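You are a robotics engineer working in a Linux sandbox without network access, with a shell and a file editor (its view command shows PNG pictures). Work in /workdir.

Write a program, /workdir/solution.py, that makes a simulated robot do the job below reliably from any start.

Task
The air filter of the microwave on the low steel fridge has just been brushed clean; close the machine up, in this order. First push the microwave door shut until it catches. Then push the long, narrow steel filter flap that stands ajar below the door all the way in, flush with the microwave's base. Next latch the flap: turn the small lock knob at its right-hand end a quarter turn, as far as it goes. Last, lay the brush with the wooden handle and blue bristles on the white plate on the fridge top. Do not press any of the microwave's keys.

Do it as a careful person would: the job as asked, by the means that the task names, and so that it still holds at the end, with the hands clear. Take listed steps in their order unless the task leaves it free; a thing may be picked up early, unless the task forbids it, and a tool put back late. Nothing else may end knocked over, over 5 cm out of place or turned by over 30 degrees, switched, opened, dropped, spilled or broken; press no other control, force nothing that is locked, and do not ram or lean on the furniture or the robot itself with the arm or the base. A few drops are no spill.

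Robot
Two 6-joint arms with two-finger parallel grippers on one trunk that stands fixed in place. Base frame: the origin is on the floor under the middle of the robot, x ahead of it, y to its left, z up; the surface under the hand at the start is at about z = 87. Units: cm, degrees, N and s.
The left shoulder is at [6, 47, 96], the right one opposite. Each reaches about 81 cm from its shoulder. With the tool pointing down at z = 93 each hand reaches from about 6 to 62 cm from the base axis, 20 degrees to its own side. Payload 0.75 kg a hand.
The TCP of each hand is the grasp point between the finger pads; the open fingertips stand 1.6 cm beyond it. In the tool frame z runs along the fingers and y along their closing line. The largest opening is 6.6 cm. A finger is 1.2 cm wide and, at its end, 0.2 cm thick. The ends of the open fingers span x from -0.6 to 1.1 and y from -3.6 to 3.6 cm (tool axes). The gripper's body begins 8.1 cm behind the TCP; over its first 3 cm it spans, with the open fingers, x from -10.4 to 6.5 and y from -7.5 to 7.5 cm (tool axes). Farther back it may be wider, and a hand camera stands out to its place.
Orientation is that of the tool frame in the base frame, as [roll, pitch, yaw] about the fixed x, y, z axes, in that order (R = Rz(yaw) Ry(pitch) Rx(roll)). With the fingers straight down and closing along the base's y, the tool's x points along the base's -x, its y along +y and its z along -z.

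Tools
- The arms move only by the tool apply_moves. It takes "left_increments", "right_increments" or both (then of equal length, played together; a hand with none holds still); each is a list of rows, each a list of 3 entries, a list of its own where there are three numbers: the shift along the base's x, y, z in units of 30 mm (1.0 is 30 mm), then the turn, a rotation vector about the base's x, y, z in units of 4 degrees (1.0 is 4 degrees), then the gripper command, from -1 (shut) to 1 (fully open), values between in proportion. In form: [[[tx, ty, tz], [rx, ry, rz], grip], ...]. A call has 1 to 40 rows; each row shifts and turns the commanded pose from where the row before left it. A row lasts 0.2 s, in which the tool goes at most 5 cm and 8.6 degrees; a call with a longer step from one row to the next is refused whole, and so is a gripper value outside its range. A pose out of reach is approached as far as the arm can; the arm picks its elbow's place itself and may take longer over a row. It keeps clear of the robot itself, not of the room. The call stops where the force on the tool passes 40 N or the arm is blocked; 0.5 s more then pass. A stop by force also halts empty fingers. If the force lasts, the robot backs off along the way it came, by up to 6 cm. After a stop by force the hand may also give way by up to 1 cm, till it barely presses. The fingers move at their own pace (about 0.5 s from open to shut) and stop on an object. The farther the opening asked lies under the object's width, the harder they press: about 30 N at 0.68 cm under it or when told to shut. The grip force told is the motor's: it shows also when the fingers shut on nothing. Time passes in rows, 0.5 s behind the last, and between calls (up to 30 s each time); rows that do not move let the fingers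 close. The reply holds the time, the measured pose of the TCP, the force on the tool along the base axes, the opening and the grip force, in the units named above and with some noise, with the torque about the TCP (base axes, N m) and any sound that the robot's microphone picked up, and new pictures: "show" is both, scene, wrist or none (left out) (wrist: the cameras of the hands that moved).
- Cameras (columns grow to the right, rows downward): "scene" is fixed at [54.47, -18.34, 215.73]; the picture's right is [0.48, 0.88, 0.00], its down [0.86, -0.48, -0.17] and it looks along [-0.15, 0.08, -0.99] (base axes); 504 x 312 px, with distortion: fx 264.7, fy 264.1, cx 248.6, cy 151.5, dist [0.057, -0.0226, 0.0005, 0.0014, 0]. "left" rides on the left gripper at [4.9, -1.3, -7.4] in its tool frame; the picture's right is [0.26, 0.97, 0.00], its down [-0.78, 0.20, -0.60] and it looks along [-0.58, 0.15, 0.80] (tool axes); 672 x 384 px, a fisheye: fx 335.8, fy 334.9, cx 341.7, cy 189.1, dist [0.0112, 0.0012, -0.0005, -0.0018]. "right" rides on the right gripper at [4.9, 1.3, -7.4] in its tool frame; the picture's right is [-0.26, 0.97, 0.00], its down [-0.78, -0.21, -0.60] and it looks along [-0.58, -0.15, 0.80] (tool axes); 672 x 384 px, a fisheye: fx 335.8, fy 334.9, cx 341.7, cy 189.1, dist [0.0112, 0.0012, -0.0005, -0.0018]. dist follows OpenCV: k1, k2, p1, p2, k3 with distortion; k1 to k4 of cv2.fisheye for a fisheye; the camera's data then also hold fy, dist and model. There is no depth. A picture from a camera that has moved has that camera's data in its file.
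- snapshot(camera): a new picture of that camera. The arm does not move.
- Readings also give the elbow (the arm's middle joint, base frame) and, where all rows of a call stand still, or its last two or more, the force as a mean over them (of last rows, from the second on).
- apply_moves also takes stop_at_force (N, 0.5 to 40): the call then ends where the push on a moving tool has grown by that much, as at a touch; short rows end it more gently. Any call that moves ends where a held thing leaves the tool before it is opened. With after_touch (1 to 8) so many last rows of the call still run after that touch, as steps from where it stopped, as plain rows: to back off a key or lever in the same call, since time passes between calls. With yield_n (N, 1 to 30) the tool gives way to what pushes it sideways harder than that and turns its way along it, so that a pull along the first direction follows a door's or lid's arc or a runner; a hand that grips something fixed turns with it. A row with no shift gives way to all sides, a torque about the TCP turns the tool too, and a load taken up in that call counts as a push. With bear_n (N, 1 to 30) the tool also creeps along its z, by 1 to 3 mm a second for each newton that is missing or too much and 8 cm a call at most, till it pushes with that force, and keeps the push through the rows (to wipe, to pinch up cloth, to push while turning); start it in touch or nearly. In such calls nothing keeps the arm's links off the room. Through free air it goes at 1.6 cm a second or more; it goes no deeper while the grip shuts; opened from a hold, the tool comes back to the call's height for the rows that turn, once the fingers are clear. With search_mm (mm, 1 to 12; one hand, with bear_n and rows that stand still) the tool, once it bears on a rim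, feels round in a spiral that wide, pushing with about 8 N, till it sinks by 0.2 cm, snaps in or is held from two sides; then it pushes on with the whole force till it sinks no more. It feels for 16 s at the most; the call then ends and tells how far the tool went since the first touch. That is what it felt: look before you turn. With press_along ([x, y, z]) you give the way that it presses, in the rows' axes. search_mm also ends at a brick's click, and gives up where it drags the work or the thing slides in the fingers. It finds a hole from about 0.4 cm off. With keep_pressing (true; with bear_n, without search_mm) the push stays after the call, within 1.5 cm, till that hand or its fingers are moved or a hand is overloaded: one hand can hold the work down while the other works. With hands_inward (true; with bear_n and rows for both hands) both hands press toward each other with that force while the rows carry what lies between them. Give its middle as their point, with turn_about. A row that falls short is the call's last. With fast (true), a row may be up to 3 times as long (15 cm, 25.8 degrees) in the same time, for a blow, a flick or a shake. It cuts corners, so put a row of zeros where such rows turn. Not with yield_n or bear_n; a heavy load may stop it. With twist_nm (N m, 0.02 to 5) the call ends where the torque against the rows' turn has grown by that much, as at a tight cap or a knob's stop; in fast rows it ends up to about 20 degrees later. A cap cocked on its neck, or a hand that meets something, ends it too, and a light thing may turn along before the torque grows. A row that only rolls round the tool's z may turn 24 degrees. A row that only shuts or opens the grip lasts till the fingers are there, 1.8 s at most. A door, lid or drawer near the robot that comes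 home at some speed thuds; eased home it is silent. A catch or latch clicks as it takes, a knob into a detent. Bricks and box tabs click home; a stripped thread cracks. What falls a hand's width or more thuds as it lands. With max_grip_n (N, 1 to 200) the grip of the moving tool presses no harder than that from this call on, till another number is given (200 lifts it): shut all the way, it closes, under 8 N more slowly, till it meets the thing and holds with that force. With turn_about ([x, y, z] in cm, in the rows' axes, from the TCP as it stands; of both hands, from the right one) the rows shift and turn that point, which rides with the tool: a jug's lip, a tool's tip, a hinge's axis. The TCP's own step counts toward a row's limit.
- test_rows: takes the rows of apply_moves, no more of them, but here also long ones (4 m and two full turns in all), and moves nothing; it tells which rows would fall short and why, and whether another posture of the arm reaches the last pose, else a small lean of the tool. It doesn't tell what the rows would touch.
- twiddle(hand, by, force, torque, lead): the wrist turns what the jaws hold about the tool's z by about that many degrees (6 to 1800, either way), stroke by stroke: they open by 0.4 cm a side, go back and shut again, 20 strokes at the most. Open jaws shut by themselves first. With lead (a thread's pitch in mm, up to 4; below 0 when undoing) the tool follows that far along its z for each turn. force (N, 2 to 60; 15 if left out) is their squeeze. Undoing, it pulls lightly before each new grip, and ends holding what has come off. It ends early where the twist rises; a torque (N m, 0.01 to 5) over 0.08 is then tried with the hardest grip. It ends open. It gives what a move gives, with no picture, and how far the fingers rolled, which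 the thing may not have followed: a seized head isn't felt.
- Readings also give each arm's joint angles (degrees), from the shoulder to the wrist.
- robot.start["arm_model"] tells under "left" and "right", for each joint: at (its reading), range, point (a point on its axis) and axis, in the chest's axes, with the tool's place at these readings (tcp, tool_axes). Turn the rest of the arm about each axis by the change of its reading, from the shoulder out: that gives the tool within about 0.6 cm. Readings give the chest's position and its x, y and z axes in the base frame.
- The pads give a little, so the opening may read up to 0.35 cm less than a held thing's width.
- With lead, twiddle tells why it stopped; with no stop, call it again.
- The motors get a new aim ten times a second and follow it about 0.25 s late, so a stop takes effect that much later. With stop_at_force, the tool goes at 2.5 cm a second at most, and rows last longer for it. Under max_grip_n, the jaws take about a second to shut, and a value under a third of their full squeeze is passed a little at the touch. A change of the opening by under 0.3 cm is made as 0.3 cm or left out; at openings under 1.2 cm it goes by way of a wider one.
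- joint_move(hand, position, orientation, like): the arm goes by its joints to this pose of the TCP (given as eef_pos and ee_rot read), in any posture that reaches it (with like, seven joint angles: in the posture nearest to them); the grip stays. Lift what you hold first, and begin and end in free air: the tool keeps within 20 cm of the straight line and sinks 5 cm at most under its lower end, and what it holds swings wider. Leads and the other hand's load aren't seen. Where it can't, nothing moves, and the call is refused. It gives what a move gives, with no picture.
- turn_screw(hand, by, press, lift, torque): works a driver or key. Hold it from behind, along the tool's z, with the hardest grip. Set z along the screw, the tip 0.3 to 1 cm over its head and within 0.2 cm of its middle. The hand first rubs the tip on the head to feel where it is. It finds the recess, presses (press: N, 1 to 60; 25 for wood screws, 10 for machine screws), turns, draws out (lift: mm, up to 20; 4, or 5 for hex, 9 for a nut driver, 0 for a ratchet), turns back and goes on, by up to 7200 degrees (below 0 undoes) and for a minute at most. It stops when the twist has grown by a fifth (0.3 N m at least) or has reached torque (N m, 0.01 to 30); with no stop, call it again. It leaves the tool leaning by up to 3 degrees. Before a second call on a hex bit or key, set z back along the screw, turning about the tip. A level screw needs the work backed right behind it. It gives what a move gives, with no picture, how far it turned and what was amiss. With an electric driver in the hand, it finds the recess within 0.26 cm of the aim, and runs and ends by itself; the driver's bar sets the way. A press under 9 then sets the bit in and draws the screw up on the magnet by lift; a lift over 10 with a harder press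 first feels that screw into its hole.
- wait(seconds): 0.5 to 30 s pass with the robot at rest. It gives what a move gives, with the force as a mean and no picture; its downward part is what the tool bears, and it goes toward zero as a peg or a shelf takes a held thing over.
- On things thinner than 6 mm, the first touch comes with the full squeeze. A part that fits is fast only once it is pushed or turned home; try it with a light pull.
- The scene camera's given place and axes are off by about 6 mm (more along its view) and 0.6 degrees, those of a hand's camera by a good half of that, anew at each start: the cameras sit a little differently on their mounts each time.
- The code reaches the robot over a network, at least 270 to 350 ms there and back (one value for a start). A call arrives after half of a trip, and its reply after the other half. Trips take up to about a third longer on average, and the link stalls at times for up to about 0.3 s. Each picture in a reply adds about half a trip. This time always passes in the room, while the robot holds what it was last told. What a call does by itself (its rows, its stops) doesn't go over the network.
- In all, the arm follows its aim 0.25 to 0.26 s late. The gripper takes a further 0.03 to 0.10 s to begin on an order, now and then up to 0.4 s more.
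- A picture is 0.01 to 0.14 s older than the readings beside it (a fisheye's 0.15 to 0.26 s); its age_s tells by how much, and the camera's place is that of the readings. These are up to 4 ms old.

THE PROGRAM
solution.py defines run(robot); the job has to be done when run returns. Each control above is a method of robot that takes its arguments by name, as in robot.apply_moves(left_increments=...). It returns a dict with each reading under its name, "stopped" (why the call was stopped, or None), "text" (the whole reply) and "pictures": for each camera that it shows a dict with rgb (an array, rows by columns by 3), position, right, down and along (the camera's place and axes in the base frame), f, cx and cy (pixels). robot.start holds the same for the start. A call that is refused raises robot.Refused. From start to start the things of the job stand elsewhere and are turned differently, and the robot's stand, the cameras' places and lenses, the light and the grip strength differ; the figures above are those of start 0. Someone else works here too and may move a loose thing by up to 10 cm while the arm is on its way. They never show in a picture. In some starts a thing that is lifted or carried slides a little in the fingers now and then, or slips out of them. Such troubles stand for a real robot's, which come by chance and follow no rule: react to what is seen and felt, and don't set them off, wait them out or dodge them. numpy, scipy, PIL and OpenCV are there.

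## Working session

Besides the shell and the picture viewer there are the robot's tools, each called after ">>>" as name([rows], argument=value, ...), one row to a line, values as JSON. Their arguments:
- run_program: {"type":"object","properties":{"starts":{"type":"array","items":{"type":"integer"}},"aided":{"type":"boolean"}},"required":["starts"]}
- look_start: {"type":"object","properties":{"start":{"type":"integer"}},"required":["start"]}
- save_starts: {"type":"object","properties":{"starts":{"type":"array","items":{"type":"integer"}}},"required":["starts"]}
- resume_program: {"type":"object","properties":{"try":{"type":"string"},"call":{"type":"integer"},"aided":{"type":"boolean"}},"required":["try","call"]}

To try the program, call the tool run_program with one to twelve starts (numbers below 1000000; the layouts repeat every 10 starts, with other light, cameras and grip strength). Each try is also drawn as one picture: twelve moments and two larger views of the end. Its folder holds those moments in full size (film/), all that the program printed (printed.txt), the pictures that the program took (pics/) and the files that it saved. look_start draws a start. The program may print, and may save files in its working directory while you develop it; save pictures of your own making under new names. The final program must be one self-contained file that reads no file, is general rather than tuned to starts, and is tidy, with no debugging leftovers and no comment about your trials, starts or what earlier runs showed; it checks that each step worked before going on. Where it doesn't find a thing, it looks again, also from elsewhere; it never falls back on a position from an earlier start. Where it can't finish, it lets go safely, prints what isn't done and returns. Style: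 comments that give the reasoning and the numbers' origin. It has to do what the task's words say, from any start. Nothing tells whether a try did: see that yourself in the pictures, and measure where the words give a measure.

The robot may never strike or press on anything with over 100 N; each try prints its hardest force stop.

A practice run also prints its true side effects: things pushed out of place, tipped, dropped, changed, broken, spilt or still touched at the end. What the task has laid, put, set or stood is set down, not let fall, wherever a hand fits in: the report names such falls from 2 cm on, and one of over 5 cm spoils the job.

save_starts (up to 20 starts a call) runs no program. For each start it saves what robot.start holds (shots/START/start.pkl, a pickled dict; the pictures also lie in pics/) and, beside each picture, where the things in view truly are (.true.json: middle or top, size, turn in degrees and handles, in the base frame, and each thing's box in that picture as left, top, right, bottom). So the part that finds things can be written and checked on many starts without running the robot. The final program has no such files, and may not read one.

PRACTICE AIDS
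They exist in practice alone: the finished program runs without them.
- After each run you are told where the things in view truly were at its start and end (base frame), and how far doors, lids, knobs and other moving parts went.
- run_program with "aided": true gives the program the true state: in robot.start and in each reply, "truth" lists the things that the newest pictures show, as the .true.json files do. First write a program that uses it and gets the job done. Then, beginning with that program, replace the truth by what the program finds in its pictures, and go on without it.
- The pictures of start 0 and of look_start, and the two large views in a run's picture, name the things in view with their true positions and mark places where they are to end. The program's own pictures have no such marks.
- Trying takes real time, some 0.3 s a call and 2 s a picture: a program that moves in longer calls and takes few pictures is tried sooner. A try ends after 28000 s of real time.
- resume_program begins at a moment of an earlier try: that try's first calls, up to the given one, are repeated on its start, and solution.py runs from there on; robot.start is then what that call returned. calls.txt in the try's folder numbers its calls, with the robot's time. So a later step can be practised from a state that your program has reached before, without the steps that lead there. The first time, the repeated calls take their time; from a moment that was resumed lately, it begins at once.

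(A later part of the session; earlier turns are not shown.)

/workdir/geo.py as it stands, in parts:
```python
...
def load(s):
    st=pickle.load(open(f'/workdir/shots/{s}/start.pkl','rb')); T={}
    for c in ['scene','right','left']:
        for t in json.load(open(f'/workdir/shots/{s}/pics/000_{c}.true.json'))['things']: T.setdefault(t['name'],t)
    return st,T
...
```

```bash
cd /workdir/src; cat b_keys.py e_knobeye.py
```

```text
# ---------------------------------------------------------------- the microwave's keypad

# The machine's frame has its origin on the axis of the shut flap's knob, in the plane of the keys;
# x points into the machine, y to the left, z up. Its dimensions (cm) were measured on the machine.
DIGIT_KEYS = [(y, 10.35 + 3.52 * row, 2.03, 3.28) for row in range(5) for y in (1.196, 3.464)]  # y, z, width, height
WHITE_KEYS = [(2.34, 7.505, 4.28, 1.8), (5.75, 7.51, 2.03, 1.8), (5.75, 16.24, 2.03, 2.25)] \
    + [(5.743, 18.963 + 2.06 * row, 2.03, 1.8) for row in range(4)]
GREEN_KEY, RED_KEY = np.array([0, 5.74, 10.15]), np.array([0, 5.74, 13.42])
PAD_LEFT, PAD_TOP, PAD_SIZE = 9.5, 29.0, (12, 25)  # a margin of over 2 cm round the keys
PIXELS = 16  # to the cm, in flattened pictures: a little finer than the camera resolves at 25 cm


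def pad_grid():
    v, u = np.mgrid[:PAD_SIZE[1] * PIXELS, :PAD_SIZE[0] * PIXELS]
    return np.stack([0.0 * u, PAD_LEFT - u / PIXELS, PAD_TOP - v / PIXELS], -1)


def pad_drawing():
    """The keypad in the red channel: white keys on blue, each digit white in a blue disc."""
    _, y, z = np.moveaxis(pad_grid(), -1, 0)
    inside = lambda depth: np.clip(depth * PIXELS + 0.5, 0, 1)
    drawing = sum(inside(w / 2 - abs(y - ky)) * inside(h / 2 - abs(z - kz)) for ky, kz, w, h in DIGIT_KEYS + WHITE_KEYS)
    for ky, kz, _, _ in DIGIT_KEYS:
        drawing -= 0.85 * inside(0.84 - np.hypot(y - ky, z - kz - 0.45))
        drawing += 0.6 * inside(0.3 - np.hypot(y - ky, (z - kz - 0.45) / 1.5))
    return cv2.GaussianBlur(drawing.astype(np.float32), (0, 0), 1.0)


def peak(score):
    """The highest score and its place (column, row) to a fraction of a pixel; score 0 if on the border."""
    j, i = np.unravel_index(score.argmax(), score.shape)
    if not (0 < i < score.shape[1] - 1 and 0 < j < score.shape[0] - 1):
        return 0.0, np.zeros(2)
    vertex = lambda a, b, c: (a - c) / (2 * (a - 2 * b + c) - 1e-9)
    return score[j, i], np.array([i + vertex(*score[j, i - 1:i + 2]), j + vertex(*score[j - 1:j + 2, i])])


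def match_keys(view, reach):
    """Pairs of a key's place and its pixel, sought within `reach` cm of where the view expects it."""
    flat, drawing, m = view.sample(pad_grid()), pad_drawing(), int(reach * PIXELS)
    hidden = flat.max(2) < 0.4 * np.percentile(flat.max(2), 90)  # behind a finger or out of the frame
    pairs = []
    for y, z, w, h in DIGIT_KEYS + WHITE_KEYS:
        u0, u1 = (round((PAD_LEFT - y + s * (w / 2 + 0.2)) * PIXELS) for s in (-1, 1))
        v0, v1 = (round((PAD_TOP - z + s * (h / 2 + 0.2)) * PIXELS) for s in (-1, 1))
        score, place = peak(cv2.matchTemplate(flat[v0 - m:v1 + m + 1, u0 - m:u1 + m + 1, 0].copy(),
                                              drawing[v0:v1 + 1, u0:u1 + 1], cv2.TM_CCOEFF_NORMED))
        du, dv = np.round(place - m).astype(int)
        if score > 0.6 and hidden[v0 + dv:v1 + dv, u0 + du:u1 + du].mean() < 0.04:
            pairs.append(([0, y, z], view.project(np.r_[0, [y, z] - (place - m) / PIXELS])))
    return pairs


def balanced_hsv(rgb):
    """Hue in degrees, saturation and value, with the colour cast taken out: most of the kitchen is grey."""
    rgb = cv2.GaussianBlur(rgb.astype(np.float32), (0, 0), 0.7) + 1
    lit = rgb[(rgb.min(2) > 60) & (rgb.max(2) < 245)]
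    cast = np.median(lit / lit.mean(1, keepdims=True), 0) if len(lit) else 1
    return np.moveaxis(cv2.cvtColor((rgb / cast).astype(np.float32), cv2.COLOR_RGB2HSV), -1, 0)


def blobs(mask, least):
    """The pixels (column, row) of each connected patch of at least `least` pixels."""
    n, labels, stats, _ = cv2.connectedComponentsWithStats(mask.astype(np.uint8))
    return [np.argwhere(labels == k)[:, ::-1] for k in range(1, n) if stats[k, cv2.CC_STAT_AREA] >= least]


def colour_key_pairs(rgb):
    """Pixels of each green patch and red patch that lie side by side, as START and STOP do."""
    hue, saturation, value = balanced_hsv(rgb)
    vivid = (saturation > 0.3) & (value > 60)
    patches = []
    for mask in (vivid & (abs(hue - 110) < 35), vivid & ((hue < 12) | (hue > 335))):
        hulls = [cv2.moments(cv2.convexHull(b.astype(np.int32))) for b in blobs(mask, 30)]
        patches.append([(np.array([m['m10'], m['m01']]) / m['m00'], m['m00']) for m in hulls if m['m00'] > 20])
    return [(g, r) for g, g_area in patches[0] for r, r_area in patches[1]
            if 0.4 < g_area / r_area < 2.5 and 0.7 < np.linalg.norm(g - r) / np.sqrt(g_area) < 2.5]


# ---------------------------------------------------------------- seeing the knob

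FLAP_HINGE = np.array([2.6, 51.2, 0])
KNOB = np.array([1.59, 0, 0])  # the middle of the knob's face while the flap is shut
KNOB_RADIUS, SLOT_LENGTH, SLOT_WIDTH = 0.8, 1.39, 0.2


def with_flap(point, angle):
    """Where a point of the shut flap is when the flap stands open by `angle`."""
    return FLAP_HINGE + rot('z', -angle) @ (np.asarray(point, float) - FLAP_HINGE)


def slot_drawing(across, up, turned):
    """1 in the dark slot on the knob's face, 0 beside it. `turned`: clockwise from level, as seen."""
    c, s = np.cos(np.radians(turned)), np.sin(np.radians(turned))
    inside = lambda depth: 0.5 + 0.5 * np.tanh(depth / 0.035)
    return inside(SLOT_LENGTH / 2 - abs(c * across - s * up)) * inside(SLOT_WIDTH / 2 - abs(s * across + c * up))


def find_slot(view, flap=0.0, reach=0.8):
    """The pixel of the knob's middle, how far the knob is turned (-45 to 135 degrees), and the slot's
    seeming length; None if no slot is seen within `reach` cm of where the view expects it."""
    scale, rim = 30, 24
    half = int(reach * scale) + rim
    down, across = np.mgrid[-half:half + 1, -half:half + 1] / scale
    on_face = lambda across, up: with_flap(KNOB, flap) + np.stack([0 * up, -across, up], -1) @ rot('z', -flap).T
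    grey = view.sample(on_face(across, -down)).mean(2)
    v, u = np.mgrid[-rim:rim + 1, -rim:rim + 1] / scale
    face = (np.hypot(u, v) < KNOB_RADIUS - 0.04).astype(np.float32)
    found = []
    for turned in range(-45, 135, 6):
        score = cv2.matchTemplate(grey, -slot_drawing(u, -v, turned).astype(np.float32), cv2.TM_CCOEFF_NORMED, mask=face)
        found.append((*peak(np.where(np.abs(score) <= 1, score, 0)), turned))
    score, place, turned = max(found, key=lambda f: f[0])
    if score < 0.5:
        return None
    # Refine on the slot and its near surroundings, allowing for a sheen that varies across the face.
    a0, d0 = (place - half + rim) / scale
    off = (across - a0) * np.sin(np.radians(turned)) - (down - d0) * np.cos(np.radians(turned))
    near = (np.hypot(across - a0, down - d0) < KNOB_RADIUS - 0.02) & (np.abs(off) < 0.35)
    across, down, grey = across[near], down[near], grey[near]

    def misses(x):
        terms = np.c_[slot_drawing(across - x[0], x[1] - down, x[2]), across ** 0, across, down]
        return terms @ np.linalg.lstsq(terms, grey, rcond=None)[0] - grey

    x = least_squares(misses, [a0, d0, turned], x_scale=[1, 1, 60], loss='soft_l1', f_scale=10).x
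    return view.project(on_face(x[0], -x[1])), x[2], score
```

```bash
cd /workdir/src; cat c_hand.py d_door.py
```

```text
# ---------------------------------------------------------------- the seeing hand

def finger_outline():
    """Points on the silhouette of the open fingers' last 1.5 cm, in the tool frame (measured)."""
    lines = []
    for side in (-1, 1):
        low, high = np.array([0.86, 3.3 * side, 1.6]), np.array([-0.19, 3.3 * side, 1.6])
        lines += [np.linspace(low, high, 8)[1:-1],
                  np.linspace(high, high + [-0.5, 0.14 * side, -1.5], 7)[1:],
                  np.linspace(low, low + [0.18, 1.06 * side, -1.5], 7)[1:]]
    return np.vstack(lines)


class Hand:
    """The right arm with its camera, moved in the machine's frame.

    The readings are off by over a centimetre and some degrees, but by nearly the same from one pose
    to the next. `state` holds the machine's origin and yaw in the readings' frame and the tool's
    tilt against its reading. Each picture of the keypad renews it; each move loosens it a little.
    """

    def __init__(self, robot):
        self.arm = Arm(robot, 'right')
        camera, (place, turn) = View(robot.start['pictures']['right']), self.arm.pose
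        self.mount = turn.T @ (camera.place - place), turn.T @ camera.axes
        self.mount_shift = np.zeros(3)
        self.brightest = camera.rgb.max(2)
        self.picture = self.state = self.cov = self.fixed_at = None

    def to_machine(self, pose, state=None):
        state = self.state if state is None else state
        back = rot('z', -state[3])
        return back @ (pose[0] - state[:3]), back @ from_rotvec(state[4:]) @ pose[1]

    def to_base(self, pose):
        return self.state[:3] + rot('z', self.state[3]) @ pose[0], rot('z', self.state[3]) @ pose[1]

    def to_reading(self, pose):
        place, turn = self.to_base(pose)
        return place, from_rotvec(-self.state[4:]) @ turn

    @property
    def pose(self):
        return self.to_machine(self.arm.pose)

    def view(self, state=None):
        place, turn = self.to_machine(self.arm.pose, state)
        return View(self.picture, place + turn @ (self.mount[0] + self.mount_shift), turn @ self.mount[1])

    def can_go(self, *goals):
        return self.arm.route([self.to_reading(goal) for goal in goals]) is not None

    def move(self, *goals, **options):
        return self.arm.move(*[self.to_reading(goal) for goal in goals], **options)

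    def go(self, *goals, within=0.5, **options):
        """Move through free air and correct what is left at the end. The joints creep for a second."""
        for _ in range(5):
            if not self.move(*goals, rest=3, **options):
                raise GiveUp('the right arm met something on its way')
            goals = goals[-1:]
            if np.linalg.norm(self.pose[0] - goals[0][0]) < within:
                break

    def look(self):
        """Take a picture at rest. The black fingers stay in place in it while all else changes, so the
        brightest value of each pixel over many pictures shows their outline."""
        self.arm.move(rest=1, touching=True, show='wrist')
        self.picture = self.arm.reply['pictures']['right']
        if self.arm.read('grip_width') > 6.5:
            self.brightest = np.maximum(self.brightest, np.asarray(self.picture['rgb']).max(2))
        return self.picture

    def find_mount(self):
        """The camera sits some millimetres off its stated place: find by how much from the fingertips."""
        bright = cv2.GaussianBlur(self.brightest, (0, 0), 1.0)
        dark = (bright < 0.6 * np.median(bright)).astype(np.uint8)
        distance = cv2.distanceTransform(1 - dark, cv2.DIST_L2, 5) - cv2.distanceTransform(dark, cv2.DIST_L2, 5)
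        view, outline = View(self.picture, *self.mount), finger_outline()
        misses = lambda shift: map_coordinates(distance, view.project(outline - shift).T[::-1], order=1, mode='nearest')
        guesses = np.mgrid[-0.8:0.81:0.2, -0.8:0.81:0.2, -0.8:0.81:0.2].reshape(3, -1).T
        guess = min(guesses, key=lambda shift: np.minimum(np.abs(misses(shift)), 6).sum())
        fit = least_squares(misses, guess, loss='cauchy')
        if np.percentile(np.abs(fit.fun), 80) > 1.5:
            return False
        if self.state is not None:  # the camera stays where the keypad showed it to be
            self.state[:3] += from_rotvec(self.state[4:]) @ self.arm.pose[1] @ (fit.x - self.mount_shift)
        self.mount_shift = fit.x
        return True

    def loosened(self):
        """The state's covariance after the moves since the last fix: 2 % of the way and of the swing."""
        way = np.linalg.norm(self.arm.pose[0] - self.fixed_at[0])
        swing = np.linalg.norm(to_rotvec(self.arm.pose[1] @ self.fixed_at[1].T))
        return self.cov + np.diag([0.05 + 0.02 * way + 0.003 * swing] * 3 + [0] + [0.2 + 0.03 * way + 0.02 * swing] * 3) ** 2

    def fit(self, pairs, noise, state, cov):
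        """The state and covariance that agree best with an earlier belief and with (point, pixel) pairs."""
        points, pixels = (np.array(column, float) for column in zip(*pairs))
        weight = np.linalg.cholesky(np.linalg.inv(cov)).T
        fit = least_squares(lambda change: np.r_[(self.view(state + change).project(points) - pixels).ravel() / noise,
                                                 weight @ change], np.zeros(7), loss='soft_l1', f_scale=3)
        return state + fit.x, np.linalg.inv(fit.jac.T @ fit.jac), np.median(np.abs(fit.fun[:-7])) * noise

    def fit_keys(self, guess, state, cov, least):
        """Match the keys ever more narrowly from a guess on, and keep the result if enough of them agree."""
        for reach in (0.9, 0.9, 0.4, 0.3):
            pairs = match_keys(self.view(guess), reach)
            if len(pairs) < 3:
                return False
            guess, new_cov, miss = self.fit(pairs, 0.2, state, cov)
        if len(pairs) < least or miss > 0.4:
            return False
        self.state, self.cov, self.fixed_at = guess, new_cov, self.arm.pose
        return True

    def find_keypad(self):
        """Find the machine afresh. The rows of keys look alike, so START and STOP lead the way."""
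        camera = View(self.picture)
        for green, red in colour_key_pairs(camera.rgb):
            rays = camera.rays([green, red])
            # The two keys lie one above the other, which gives their distance.
            climb = rays[:, 2] / np.hypot(rays[:, 0], rays[:, 1])
            level_distance = (RED_KEY - GREEN_KEY)[2] / (climb[1] - climb[0] + 1e-9)
            if 5 < level_distance < 80:
                origin = camera.place + rays[0] / np.hypot(*rays[0, :2]) * level_distance - GREEN_KEY
                state, cov = np.r_[origin, 0, 0, 0, 0], np.diag([10, 10, 10, 6, 3, 3, 3]) ** 2.0
                guess = self.fit([(GREEN_KEY, green), (RED_KEY, red)], 0.5, state, cov)[0]
                if self.fit_keys(guess, state, cov, 10):
                    return True
        return False

    def sight_keypad(self, least=6):
        """Look, and renew the state from the keys in view."""
        self.look()
        state, cov = self.state, self.loosened()
        pairs = [pair for pair in colour_key_pairs(self.view().rgb)
                 if np.linalg.norm(pair[0] - self.view().project(GREEN_KEY)) < 80]
        guesses = [self.fit([(GREEN_KEY, green), (RED_KEY, red)], 3.0, state, cov)[0] for green, red in pairs]
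        return any(self.fit_keys(guess, state, cov, least) for guess in guesses + [state])

    def sight_knob(self, flap=0.0):
        """Look, renew the state sideways and in height from the knob, and tell how far that is turned."""
        self.look()
        slot = find_slot(self.view(), flap)
        if slot is None:
            return None
        self.state, self.cov, _ = self.fit([(with_flap(KNOB, flap), slot[0])], 1.5, self.state, self.loosened())
        self.fixed_at = self.arm.pose
        return slot[1]


# ---------------------------------------------------------------- finding the machine

def holding(point, place, turn):
    """The tool pose that puts a point of the tool at a place."""
    return np.asarray(place, float) - turn @ point, turn


def find_machine(hand):
    """Find the keypad from near where the hand starts, then measure it and the camera's mount from close by."""
    for place, pitch, heading in (([28, -20, 113], 55, 30), ([28, -17, 111], 48, 12), ([27, -14, 108], 42, 0),
                                  ([28, -17, 115], 52, -20), ([29, -22, 116], 62, 50)):
        pose = np.array(place, float), aim(pitch, heading)
        if hand.arm.route([pose]) and hand.arm.move(pose, rest=3):
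            hand.look()
            if hand.find_keypad():
                return
    raise GiveUp("the microwave's keypad is not in sight")


# ---------------------------------------------------------------- the door

DOOR_HINGE = np.array([1.15, 52.1, 0])


def on_door(angle):
    """A place on the door's face, 30 cm from the hinge (the handle is at 40) and at half its height."""
    return DOOR_HINGE + rot('z', -angle) @ [-1.35, -30, 17]


def shut_door(robot, hand):
    """Push the door along its arc with the left fingertips, ever slower, until its catch clicks."""
    left = Arm(robot, 'left')
    # At this pitch the box on top of the gripper stays 4 cm behind the fingertips.
    push = lambda angle: hand.to_base(holding([0.3, 0, 1.6], on_door(angle), aim(32, -7)))
    place, turn = left.pose
    standby = push(30)[0] + [-3, 3, 9], aim(65)
    drawn_back = np.r_[min(place[0] - 4, standby[0][0]), place[1:]], turn
    if not left.move(drawn_back, standby, push(30), opening=0.3):
        raise GiveUp('the left arm met something on its way to the door')
    left.heard = ''
    left.move(*[push(angle) for angle in (25, 18, 12, 8)], step=1.5, touching=True)
    # The two arms' readings may differ by 3 cm, that is 6 degrees of the door. Each step is 0.8 cm.
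    for angle in np.arange(6.5, -8, -1.5):
        if 'click' in left.heard or not left.move(push(angle), step=1.0, touching=True):
            break
        if left.read('force')[0] < -30:
            break
    caught = 'click' in left.heard
    left.move(push(22), (standby[0] + [0, 8, 0], aim(75)))
    if not caught:
        raise GiveUp('the door did not catch')
```

```bash
cd /workdir/src; cat x3.py x4.py resume.py dev.py; cd ..; cat lg.py v.py geo.py
```

```text
def st(h,t,*more):
    r=h.arm.reply
    print(len(LOG)-1,t,*more,'F',r['right_force'],r['right_grip_width'],r.get('heard',''),[t['now'] for t in things(r) if 'now' in t and t['name'][-4:] in('flap','knob')])
    LOG[-1][3]['dev']=dict(state=h.state.copy(),shift=h.mount_shift.copy(),tag=t,cov=h.cov.copy())
def at(h,p): return h.pose[0]+h.pose[1]@p
def run(robot):
    h=Hand(robot); find_machine(h)
    h.go((np.array([-11.,-1,15]),aim(38,12))); h.sight_keypad(); h.find_mount()
    shut_door(robot,h)
    R=aim(24,0,-35); tip=np.array([-.19,3.3,1.6])
    P=lambda a,z,out=0:holding(tip,with_flap([2.6-out,2.3,z],a),R)
    h.go(holding(tip,with_flap([2.6,2.3,7],19),aim(35,0,-28)),P(19,2.5)); st(h,'pre',h.sight_keypad(),h.find_mount(),h.mount_shift)
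    h.go(P(18,1.2),within=.25)
    h.move(P(12,1.2),P(8,1.2),step=1.2,rest=3); st(h,'8',h.sight_keypad(3),at(h,tip))
    h.move(P(3,0),step=1.2,rest=3); st(h,'3',h.sight_knob(3),at(h,tip))
    h.go(P(1.5,-.2),within=.15)
    for out in (0,-.3,-.6):
        h.move(P(0,-.2,out),rest=3,touching=True); st(h,'out %g'%out,h.sight_knob(),at(h,tip))
    h.move(P(0,.3,3))
    top=lambda w:np.array([-.19,-w/2,1.6]); R=aim(31,20,-3)
    h.go(holding(top(6.6),[-4,-3,3],R)); st(h,'check',h.sight_keypad(3),h.find_mount(),at(h,top(6.6)),h.arm.joints)
    G=holding(top(5),[2.15,-.5,.35],R)
    h.go((G[0]-[2,.7,0],R),within=.2); st(h,'near',h.sight_knob(),at(h,top(6.6)))
    h.go((G[0]-[.5,0,0],R),within=.15); st(h,'nearer',h.sight_knob(),at(h,top(6.6)))
    h.go(G,within=.12); st(h,'at',h.sight_knob(),at(h,top(6.6)),h.arm.joints)
    def roll(deg,n,opening):
        z=h.arm.pose[1][:,2]; g=opening/3.3-1; h.arm.opening=opening
        h.arm.reply=robot.apply_moves(right_increments=[[[0,0,0],(z*deg/n/4).tolist(),g]]*n)
    for k in range(5):
        roll(0,2,5); h.look(); st(h,'press',at(h,top(5)))
        roll(14,4,5); h.look(); st(h,'stroke',find_slot(h.view()),at(h,top(5)))
        roll(0,2,6.6); roll(-14,2,6.6); st(h,'back',h.sight_knob(),at(h,top(6.6)))
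def run(robot):
    h=resumed(robot,'009_start1',39); top=np.array([-.19,-3.3,1.6]); R=aim(31,20,0); P=lambda *p:holding(top,p,R)
    for press in(.4,.7,.7,1.0,1.0):
        h.go(P(2.2,-1.35,.35),within=.15); st(h,'at',h.sight_knob(),at(h,top))
        h.move(P(2.2,-.8+press,.35),P(2.2,-.8+press,-.1),P(2.2,-.6+press,-.6),step=.25,rest=3,touching=True); h.look(); st(h,'stroke %g'%press,find_slot(h.view()),at(h,top))
        h.move(P(2.2,-1.4,-.6),step=.4,rest=1,touching=True); st(h,'off',h.sight_knob(),at(h,top))


def st(h,t,*more):
    r=h.arm.reply
    print(len(LOG)-1,t,*more,'F',r['right_force'],r['right_grip_width'],r.get('heard',''),r['stopped'] or '',[t['now'] for t in things(r) if 'now' in t and t['name'][-4:] in('flap','knob')])
    LOG[-1][3]['dev']=dict(state=h.state.copy(),shift=h.mount_shift.copy(),tag=t,cov=h.cov.copy())
def at(h,p): return h.pose[0]+h.pose[1]@p
def resumed(robot,path,i):
    lg=pickle.load(open(f'/workdir/runs/{path}/log.pkl','rb')); now=robot.start; robot.start=lg[0][3]; LOG[0]=lg[0]
    h=Hand(robot); h.arm.reply=now; d=[e[3]['dev'] for e in lg[:i+1] if 'dev' in e[3]][-1]
    h.state=d['state']; h.mount_shift=d['shift']; h.cov=d['cov']; h.fixed_at=h.arm.pose; return h


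# ---- development only
import pickle, sys
np.set_printoptions(precision=2, suppress=True, linewidth=170)
LOG = []
TAG = ['']
def tag(t): TAG[0] = t
def things(r):
    t = r.get('truth', [])
    return t['things'] if isinstance(t, dict) else t
def T(r, name):
    for t in things(r):
        if t['name'] == name: return t
class Spy:
    def __init__(s, robot):
        s.robot = robot; s.start = robot.start; s.Refused = robot.Refused; s.last = robot.start
        LOG.append(('start', 'start', {}, robot.start))
    def __getattr__(s, name):
        def call(**kw):
            r = getattr(s.robot, name)(**kw); s.last = r
            f = sys._getframe(1); names = []
            while f and f.f_code.co_name != 'run': names.append(f.f_code.co_name); f = f.f_back
            LOG.append((TAG[0] + ' ' + '/'.join(reversed(names)), name, kw, r)); return r
        return call
_run = run
def run(robot):
    try: _run(Spy(robot))
    finally: pickle.dump(LOG, open('log.pkl', 'wb'))
import sys,pickle,glob,numpy as np,cv2
sys.path.insert(0,'/workdir/src'); sys.path.insert(0,'/workdir')
from PIL import Image
np.set_printoptions(precision=2,suppress=True,linewidth=190)
def LG(run,s=''): return pickle.load(open(sorted(glob.glob(f'/workdir/runs/{int(run):03d}_start{s or (0 if s==0 else "*")}/log.pkl'))[0],'rb'))
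def grid(ims,cols,out='/workdir/pics/a.png'):
    h=max(i.shape[0] for i in ims); w=max(i.shape[1] for i in ims); M=np.zeros((h*((len(ims)+cols-1)//cols),w*cols,3),np.uint8)
    for k,i in enumerate(ims):
        if i.ndim==2: i=np.dstack([i]*3)
        M[(k//cols)*h:(k//cols)*h+i.shape[0],(k%cols)*w:(k%cols)*w+i.shape[1]]=np.clip(i,0,255)
    Image.fromarray(M).save(out)
class Fake:
    def __init__(s,lg): s.start=lg[0][3]
def src(*names):
    return ''.join(open(f'/workdir/src/{n}.py').read() for n in names)
def hand_at(G,lg,i):
    "Hand as it was at log entry i (needs a dev mark at or before i)"
    h=G['Hand'](Fake(lg)); h.arm.reply=lg[i][3]; h.picture=lg[i][3]['pictures'].get('right')
    d=[e[3]['dev'] for e in lg[:i+1] if 'dev' in e[3]][-1]; h.state=d['state'].copy(); h.mount_shift=d['shift']; h.cov=d['cov']; h.fixed_at=h.arm.pose; return h
def truth(r,name):
    for t in r.get('truth',[]):
        if t['name']==name: return t
# python3 v.py RUN START cols scale crop|- [indices]  : pictures of a run
from lg import *
run,s,cols,sc,crop=sys.argv[1:6]; lg=LG(run,int(s)); idx=[int(i) for i in sys.argv[6:]] or [i for i,e in enumerate(lg) if 'right' in e[3].get('pictures',{})]
ims=[]
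for i in idx:
    p=lg[i][3]['pictures']; im=(p.get('right') or list(p.values())[0])['rgb']
    if crop!='-': c=list(map(int,crop.split(','))); im=im[c[1]:c[3],c[0]:c[2]]
    im=cv2.resize(im,None,fx=float(sc),fy=float(sc),interpolation=cv2.INTER_CUBIC); cv2.putText(im,f"{i} {lg[i][3].get('dev',{}).get('tag','')}",(3,16),0,.55,(255,0,0),2); ims.append(im)
print(idx); grid(ims,int(cols))
import numpy as np, cv2, pickle, json
from scipy.spatial.transform import Rotation as Rot
def Rcam(c): return np.array([c['right'],c['down'],c['along']],float)
def project(c,P):
    P=np.atleast_2d(np.asarray(P,float)); q=(P-np.array(c['position']))@Rcam(c).T
    d=np.array(c.get('dist',[0]*5),float)
    if c.get('model')=='fisheye':
        r=np.hypot(q[:,0],q[:,1]); th=np.arctan2(r,q[:,2])
        td=th*(1+d[0]*th**2+d[1]*th**4+d[2]*th**6+d[3]*th**8)
        x=q[:,0]/np.maximum(r,1e-9)*td; y=q[:,1]/np.maximum(r,1e-9)*td
    else:
        a=q[:,0]/q[:,2]; b=q[:,1]/q[:,2]; r2=a*a+b*b
        k=1+d[0]*r2+d[1]*r2**2+d[4]*r2**3
        x=a*k+2*d[2]*a*b+d[3]*(r2+2*a*a); y=b*k+d[2]*(r2+2*b*b)+2*d[3]*a*b
    return np.c_[x*c['f']+c['cx'],y*c.get('fy',c['f'])+c['cy']]
def rays(c,uv):
    uv=np.atleast_2d(np.asarray(uv,float)); K=np.array([[c['f'],0,c['cx']],[0,c.get('fy',c['f']),c['cy']],[0,0,1]])
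    d=np.array(c['dist'],float)
    if c.get('model')=='fisheye':
        x=(uv[:,0]-c['cx'])/c['f']; y=(uv[:,1]-c['cy'])/c['fy']; td=np.hypot(x,y); th=td.copy()
        for _ in range(8): th=td/(1+d[0]*th**2+d[1]*th**4+d[2]*th**6+d[3]*th**8)
        s=np.sin(th)/np.maximum(td,1e-9); v=np.c_[x*s,y*s,np.cos(th)]
    else:
        n=cv2.undistortPoints(uv.reshape(-1,1,2),K,d).reshape(-1,2); v=np.c_[n,np.ones(len(n))]; v/=np.linalg.norm(v,axis=1)[:,None]
    return v@Rcam(c)
def onz(c,uv,z):
    r=rays(c,uv); p=np.array(c['position']); return p+r*((z-p[2])/r[:,2])[:,None]
def load(s):
    st=pickle.load(open(f'/workdir/shots/{s}/start.pkl','rb')); T={}
    for c in ['scene','right','left']:
        for t in json.load(open(f'/workdir/shots/{s}/pics/000_{c}.true.json'))['things']: T.setdefault(t['name'],t)
    return st,T
def RPY(r): return Rot.from_euler('xyz',r,degrees=True).as_matrix()
```

View /workdir/start0/pics/000_scene.png

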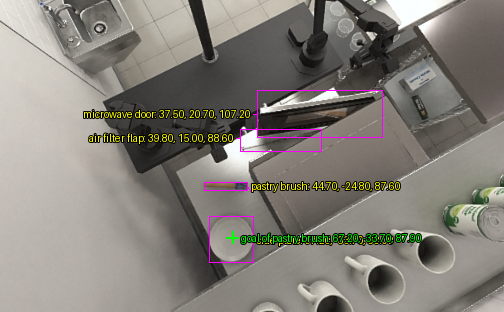

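```bash
cd /workdir; cat runs/010_start1/printed.txt; python3 -c "
from geo import *
for s in range(10):
    st,T=load(s)
    print(s, st['right_eef_pos'])
    for k,t in T.items(): print('   ',{a:b for a,b in t.items() if a not in ('box','box_px')})
" | cut -c1-260 | head -60
```

```text
4 at -0.01711779969813365 [ 2.27 -1.26  0.28] F [-5.8, -5.3, 3.4] 6.61   [0.0, 90.0]
6 stroke 0.4 (array([286.82, 183.49]), np.float64(26.60961647581246), np.float32(0.8268175)) [ 2.48 -0.8  -0.52] F [-7.3, -11.6, 4.4] 6.61   [-0.0, 63.4]
8 off 27.71017738644717 [ 2.12 -1.44 -0.67] F [7.3, 11.6, -6.8] 6.61   [0.0, 62.5]
11 at 27.55965033859506 [ 2.2  -1.39  0.42] F [1.3, 1.1, -7.3] 6.61   [0.0, 62.5]
13 stroke 0.7 (array([280.08, 153.82]), np.float64(32.4596083574375), np.float32(0.8251276)) [ 2.55 -0.79  0.42] F [-2.9, -0.5, 2.7] 6.61   [-0.0, 57.7]
15 off 32.91456791869435 [ 2.11 -1.36 -0.64] F [8.1, 11.1, -5.6] 6.61   [0.0, 57.4]
19 at 32.740691318136136 [ 2.16 -1.52  0.35] F [7.6, 7.5, -7.3] 6.61   [0.0, 57.4]
21 stroke 0.7 (array([285.88, 185.97]), np.float64(47.57430543977816), np.float32(0.8005375)) [ 2.5  -0.74 -0.63] F [-11.6, -15.2, 6.5] 6.61   [-0.0, 41.8]
23 off 51.060537075218896 [ 2.15 -1.26 -0.69] F [8.1, 11.2, -7.6] 6.61   [0.0, 39.2]
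29 at 50.822620142979616 [ 2.2  -1.37  0.26] F [5.4, 7.0, -6.6] 6.61   [0.0, 39.2]
31 stroke 1 (array([284.5 , 191.42]), np.float64(75.31388668701307), np.float32(0.8103829)) [ 2.48 -0.67 -0.76] F [-16.0, -21.8, 7.9] 6.61   [-0.0, 15.0]
33 off 74.34827818267121 [ 2.11 -1.44 -0.66] F [7.0, 11.8, -7.2] 6.61   [0.0, 15.5]
36 at 74.4756969050227 [ 2.2  -1.31  0.49] F [2.6, 0.0, -7.9] 6.61   [0.0, 15.5]
38 stroke 1 (array([285.69, 181.31]), np.float64(89.79267961263945), np.float32(0.79004085)) [ 2.5  -0.77 -0.47] F [-19.2, -20.9, 10.5] 6.61   [-0.0, -0.0]
40 off 89.70661324943259 [ 2.03 -1.36 -0.56] F [7.9, 10.5, -7.7] 6.61   [0.0, -0.0]
0 [29.03, -20.31, 116.23]
    {'name': 'microwave door', 'centre': [37.5, 20.7, 107.2], 'handles': [[25.8, 5.3, 105.5]], 'moves': 'turns', 'axis': [0.0, 0.0, -1.0], 'pivot': [45.1, 41.1, 87.0], 'now': 20.0, 'shut_open': [0.0, 105.0]}
    {'name': 'air filter flap', 'centre': [39.8, 15.0, 88.6], 'handles': [[32.4, -9.0, 88.6]], 'moves': 'turns', 'axis': [0.0, 0.0, -1.0], 'pivot': [46.6, 40.3, 87.0], 'now': 15.0, 'shut_open': [0.0, 60.0]}
    {'name': 'filter lock knob', 'centre': [32.8, -9.1, 88.7], 'handles': [[32.5, -9.0, 88.6]], 'moves': 'turns', 'axis': [-0.97, 0.26, 0.0], 'pivot': [33.1, -9.2, 88.6], 'now': 90.0, 'shut_open': [0.0, 90.0]}
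    {'name': 'pastry brush', 'centre': [44.7, -24.8, 87.6], 'size': [20.6, 3.6, 1.1], 'yaw': 60.0, 'tilt': 0, 'foot_top_z': [87.0, 88.1], 'handles': [[42.7, -28.1, 87.5]]}
    {'name': 'side plate', 'centre': [67.2, -33.7, 88.0], 'size': [20.0, 19.7, 2.0], 'yaw': 167.0, 'tilt': 0, 'foot_top_z': [87.0, 89.0]}
    {'name': 'number one key', 'centre': [44.0, -7.5, 113.1], 'handles': [[43.7, -7.5, 113.1]], 'moves': 'slides', 'axis': [1.0, 0.0, 0.0], 'now': -0.0, 'shut_open': [0.0, 0.2]}
    {'name': 'number three key', 'centre': [44.0, -7.5, 109.6], 'handles': [[43.7, -7.5, 109.6]], 'moves': 'slides', 'axis': [1.0, 0.0, 0.0], 'now': -0.0, 'shut_open': [0.0, 0.2]}
    {'name': 'defrost key', 'centre': [44.0, -5.2, 113.8], 'handles': [[43.7, -5.2, 113.8]], 'moves': 'slides', 'axis': [1.0, 0.0, 0.0], 'now': -0.0, 'shut_open': [0.0, 0.2]}
    {'name': 'half power key', 'centre': [44.0, -5.2, 111.8], 'handles': [[43.7, -5.2, 111.8]], 'moves': 'slides', 'axis': [1.0, 0.0, 0.0], 'now': -0.0, 'shut_open': [0.0, 0.2]}
    {'name': 'medium power key', 'centre': [44.0, -5.2, 109.7], 'handles': [[43.7, -5.2, 109.7]], 'moves': 'slides', 'axis': [1.0, 0.0, 0.0], 'now': -0.0, 'shut_open': [0.0, 0.2]}
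    {'name': 'ten more seconds key', 'centre': [44.0, -8.6, 96.2], 'handles': [[43.7, -8.6, 96.2]], 'moves': 'slides', 'axis': [1.0, 0.0, 0.0], 'now': -0.0, 'shut_open': [0.0, 0.2]}
    {'name': 'double portion key', 'centre': [44.0, -5.2, 96.2], 'handles': [[43.7, -5.2, 96.2]], 'moves': 'slides', 'axis': [1.0, 0.0, 0.0], 'now': -0.0, 'shut_open': [0.0, 0.2]}
1 [30.23, -18.49, 116.21]
    {'name': 'microwave door', 'centre': [42.5, 20.7, 107.2], 'handles': [[30.8, 5.3, 105.5]], 'moves': 'turns', 'axis': [0.0, 0.0, -1.0], 'pivot': [50.0, 41.1, 87.0], 'now': 20.0, 'shut_open': [0.0, 105.0]}
    {'name': 'air filter flap', 'centre': [44.8, 15.0, 88.6], 'handles': [[37.4, -9.0, 88.6]], 'moves': 'turns', 'axis': [0.0, 0.0, -1.0], 'pivot': [51.5, 40.4, 87.0], 'now': 15.0, 'shut_open': [0.0, 60.0]}
    {'name': 'filter lock knob', 'centre': [37.8, -9.1, 88.7], 'handles': [[37.5, -9.0, 88.6]], 'moves': 'turns', 'axis': [-0.97, 0.26, 0.0], 'pivot': [38.1, -9.1, 88.6], 'now': 90.0, 'shut_open': [0.0, 90.0]}
    {'name': 'pastry brush', 'centre': [41.9, -25.0, 87.6], 'size': [20.6, 3.6, 1.1], 'yaw': -55.0, 'tilt': 0, 'foot_top_z': [87.0, 88.1], 'handles': [[39.7, -21.9, 87.5]]}
    {'name': 'side plate', 'centre': [65.2, -28.3, 88.0], 'size': [20.0, 19.7, 2.0], 'yaw': 81.0, 'tilt': 0, 'foot_top_z': [87.0, 89.0]}
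    {'name': 'number two key', 'centre': [49.0, -9.7, 113.1], 'handles': [[48.7, -9.7, 113.1]], 'moves': 'slides', 'axis': [1.0, 0.0, 0.0], 'now': -0.0, 'shut_open': [0.0, 0.2]}
    {'name': 'number four key', 'centre': [49.0, -9.7, 109.6], 'handles': [[48.7, -9.7, 109.6]], 'moves': 'slides', 'axis': [1.0, 0.0, 0.0], 'now': -0.0, 'shut_open': [0.0, 0.2]}
    {'name': 'number six key', 'centre': [49.0, -9.7, 106.1], 'handles': [[48.7, -9.7, 106.1]], 'moves': 'slides', 'axis': [1.0, 0.0, 0.0], 'now': -0.0, 'shut_open': [0.0, 0.2]}
    {'name': 'number eight key', 'centre': [49.0, -9.7, 102.5], 'handles': [[48.7, -9.7, 102.5]], 'moves': 'slides', 'axis': [1.0, 0.0, 0.0], 'now': -0.0, 'shut_open': [0.0, 0.2]}
    {'name': 'number zero key', 'centre': [49.0, -9.7, 99.0], 'handles': [[48.7, -9.7, 99.0]], 'moves': 'slides', 'axis': [1.0, 0.0, 0.0], 'now': -0.0, 'shut_open': [0.0, 0.2]}
    {'name': 'number nine key', 'centre': [49.0, -7.4, 99.0], 'handles': [[48.7, -7.4, 99.0]], 'moves': 'slides', 'axis': [1.0, 0.0, 0.0], 'now': -0.0, 'shut_open': [0.0, 0.2]}
    {'name': 'ten more seconds key', 'centre': [49.0, -8.6, 96.2], 'handles': [[48.7, -8.6, 96.2]], 'moves': 'slides', 'axis': [1.0, 0.0, 0.0], 'now': -0.0, 'shut_open': [0.0, 0.2]}
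2 [29.69, -19.34, 116.19]
    {'name': 'microwave door', 'centre': [42.5, 20.7, 107.2], 'handles': [[30.8, 5.3, 105.5]], 'moves': 'turns', 'axis': [0.0, 0.0, -1.0], 'pivot': [50.0, 41.1, 87.0], 'now': 20.0, 'shut_open': [0.0, 105.0]}
    {'name': 'air filter flap', 'centre': [44.8, 15.0, 88.6], 'handles': [[37.4, -9.0, 88.6]], 'moves': 'turns', 'axis': [0.0, 0.0, -1.0], 'pivot': [51.5, 40.4, 87.0], 'now': 15.0, 'shut_open': [0.0, 60.0]}
    {'name': 'filter lock knob', 'centre': [37.8, -9.1, 88.7], 'handles': [[37.5, -9.0, 88.6]], 'moves': 'turns', 'axis': [-0.97, 0.26, 0.0], 'pivot': [38.1, -9.1, 88.6], 'now': 90.0, 'shut_open': [0.0, 90.0]}
    {'name': 'pastry brush', 'centre': [47.7, -20.8, 87.6], 'size': [20.6, 3.6, 1.1], 'yaw': -162.0, 'tilt': 0, 'foot_top_z': [87.0, 88.1], 'handles': [[51.4, -19.6, 87.5]]}
    {'name': 'side plate', 'centre': [73.4, -30.4, 88.0], 'size': [20.0, 19.7, 2.0], 'yaw': -26.0, 'tilt': 0, 'foot_top_z': [87.0, 89.0]}
    {'name': 'number two key', 'centre': [49.0, -9.7, 113.1], 'handles': [[48.7, -9.7, 113.1]], 'moves': 'slides', 'axis': [1.0, 0.0, 0.0], 'now': -0.0, 'shut_open': [0.0, 0.2]}
    {'name': 'number four key', 'centre': [49.0, -9.7, 109.6], 'handles': [[48.7, -9.7, 109.6]], 'moves': 'slides', 'axis': [1.0, 0.0, 0.0], 'now': -0.0, 'shut_open': [0.0, 0.2]}
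    {'name': 'number six key', 'centre': [49.0, -9.7, 106.1], 'handles': [[48.7, -9.7, 106.1]], 'moves': 'slides', 'axis': [1.0, 0.0, 0.0], 'now': -0.0, 'shut_open': [0.0, 0.2]}
    {'name': 'number eight key', 'centre': [49.0, -9.7, 102.5], 'handles': [[48.7, -9.7, 102.5]], 'moves': 'slides', 'axis': [1.0, 0.0, 0.0], 'now': -0.0, 'shut_open': [0.0, 0.2]}
    {'name': 'number zero key', 'centre': [49.0, -9.7, 99.0], 'handles': [[48.7, -9.7, 99.0]], 'moves': 'slides', 'axis': [1.0, 0.0, 0.0], 'now': -0.0, 'shut_open': [0.0, 0.2]}
    {'name': 'stop key', 'centre': [49.0, -5.2, 102.1], 'handles': [[48.7, -5.2, 102.1]], 'moves': 'slides', 'axis': [1.0, 0.0, 0.0], 'now': -0.0, 'shut_open': [0.0, 0.2]}
    {'name': 'number nine key', 'centre': [49.0, -7.4, 99.0], 'handles': [[48.7, -7.4, 99.0]], 'moves': 'slides', 'axis': [1.0, 0.0, 0.0], 'now': -0.0, 'shut_open': [0.0, 0.2]}
    {'name': 'ten more seconds key', 'centre': [49.0, -8.6, 96.2], 'handles': [[48.7, -8.6, 96.2]], 'moves': 'slides', 'axis': [1.0, 0.0, 0.0], 'now': -0.0, 'shut_open': [0.0, 0.2]}
3 [27.6, -22.23, 116.25]
    {'name': 'microwave door', 'centre': [37.5, 20.7, 107.2], 'handles': [[25.8, 5.3, 105.5]], 'moves': 'turns', 'axis': [0.0, 0.0, -1.0], 'pivot': [45.0, 41.1, 87.0], 'now': 20.0, 'shut_open': [0.0, 105.0]}
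    {'name': 'air filter flap', 'centre': [39.8, 15.0, 88.6], 'handles': [[32.4, -9.0, 88.6]], 'moves': 'turns', 'axis': [0.0, 0.0, -1.0], 'pivot': [46.5, 40.4, 87.0], 'now': 15.0, 'shut_open': [0.0, 60.0]}
    {'name': 'filter lock knob', 'centre': [32.8, -9.1, 88.7], 'handles': [[32.5, -9.0, 88.6]], 'moves': 'turns', 'axis': [-0.97, 0.26, 0.0], 'pivot': [33.1, -9.1, 88.6], 'now': 90.0, 'shut_open': [0.0, 90.0]}
    {'name': 'pastry brush', 'centre': [40.4, -25.9, 87.6], 'size': [20.6, 3.6, 1.1], 'yaw': -150.0, 'tilt': 0, 'foot_top_z': [87.0, 88.1], 'handles': [[43.8, -24.0, 87.5]]}
    {'name': 'side plate', 'centre': [65.5, -26.0, 88.0], 'size': [20.0, 19.7, 2.0], 'yaw': 3.0, 'tilt': 0, 'foot_top_z': [87.0, 89.0]}
    {'name': 'defrost key', 'centre': [44.0, -5.2, 113.8], 'handles': [[43.7, -5.2, 113.8]], 'moves': 'slides', 'axis': [1.0, 0.0, 0.0], 'now': -0.0, 'shut_open': [0.0, 0.2]}
    {'name': 'half power key', 'centre': [44.0, -5.2, 111.8], 'handles': [[43.7, -5.2, 111.8]], 'moves': 'slides', 'axis': [1.0, 0.0, 0.0], 'now': -0.0, 'shut_open': [0.0, 0.2]}
    {'name': 'medium power key', 'centre': [44.0, -5.2, 109.7], 'handles': [[43.7, -5.2, 109.7]], 'moves': 'slides', 'axis': [1.0, 0.0, 0.0], 'now': -0.0, 'shut_open': [0.0, 0.2]}
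    {'name': 'full power key', 'centre': [44.0, -5.2, 107.7], 'handles': [[43.7, -5.2, 107.7]], 'moves': 'slides', 'axis': [1.0, 0.0, 0.0], 'now': -0.0, 'shut_open': [0.0, 0.2]}
4 [27.51, -22.35, 116.27]
    {'name': 'microwave door', 'centre': [42.5, 20.7, 107.2], 'handles': [[30.8, 5.3, 105.5]], 'moves': 'turns', 'axis': [0.0, 0.0, -1.0], 'pivot': [50.1, 41.1, 87.0], 'now': 20.0, 'shut_open': [0.0, 105.0]}
    {'name': 'air filter flap', 'centre': [44.8, 15.0, 88.6], 'handles': [[37.4, -9.0, 88.6]], 'moves': 'turns', 'axis': [0.0, 0.0, -1.0], 'pivot': [51.6, 40.3, 87.0], 'now': 15.0, 'shut_open': [0.0, 60.0]}
    {'name': 'filter lock knob', 'centre': [37.8, -9.1, 88.7], 'handles': [[37.5, -9.0, 88.6]], 'moves': 'turns', 'axis': [-0.97, 0.26, 0.0], 'pivot': [38.1, -9.2, 88.6], 'now': 90.0, 'shut_open': [0.0, 90.0]}
    {'name': 'pastry brush', 'centre': [43.8, -25.9, 87.6], 'size': [20.6, 3.6, 1.1], 'yaw': 93.0, 'tilt': 0, 'foot_top_z': [87.0, 88.1], 'handles': [[44.0, -29.8, 87.5]]}
    {'name': 'side plate', 'centre': [66.8, -26.9, 88.0], 'size': [20.0, 19.7, 2.0], 'yaw': 84.0, 'tilt': 0, 'foot_top_z': [87.0, 89.0]}
    {'name': 'medium power key', 'centre': [49.0, -5.2, 109.7], 'handles': [[48.7, -5.2, 109.7]], 'moves': 'slides', 'axis': [1.0, 0.0, 0.0], 'now': -0.0, 'shut_open': [0.0, 0.2]}
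    {'name': 'chicken drumette', 'centre': [60.2, 23.4, 96.4], 'size': [7.6, 3.4, 3.3], 'yaw': 33.0, 'tilt': 0, 'foot_top_z': [94.8, 98.1]}
    {'name': 'chicken wing flat', 'centre': [65.3, 12.1, 96.4], 'size': [7.7, 3.3, 3.2], 'yaw': -166.0, 'tilt': 0, 'foot_top_z': [94.8, 98.0]}
    {'name': 'wing dish', 'centre': [64.3, 18.4, 95.7], 'size': [22.4, 22.4, 2.7], 'yaw': -90.0, 'tilt': 0, 'foot_top_z': [94.3, 97.0]}
```

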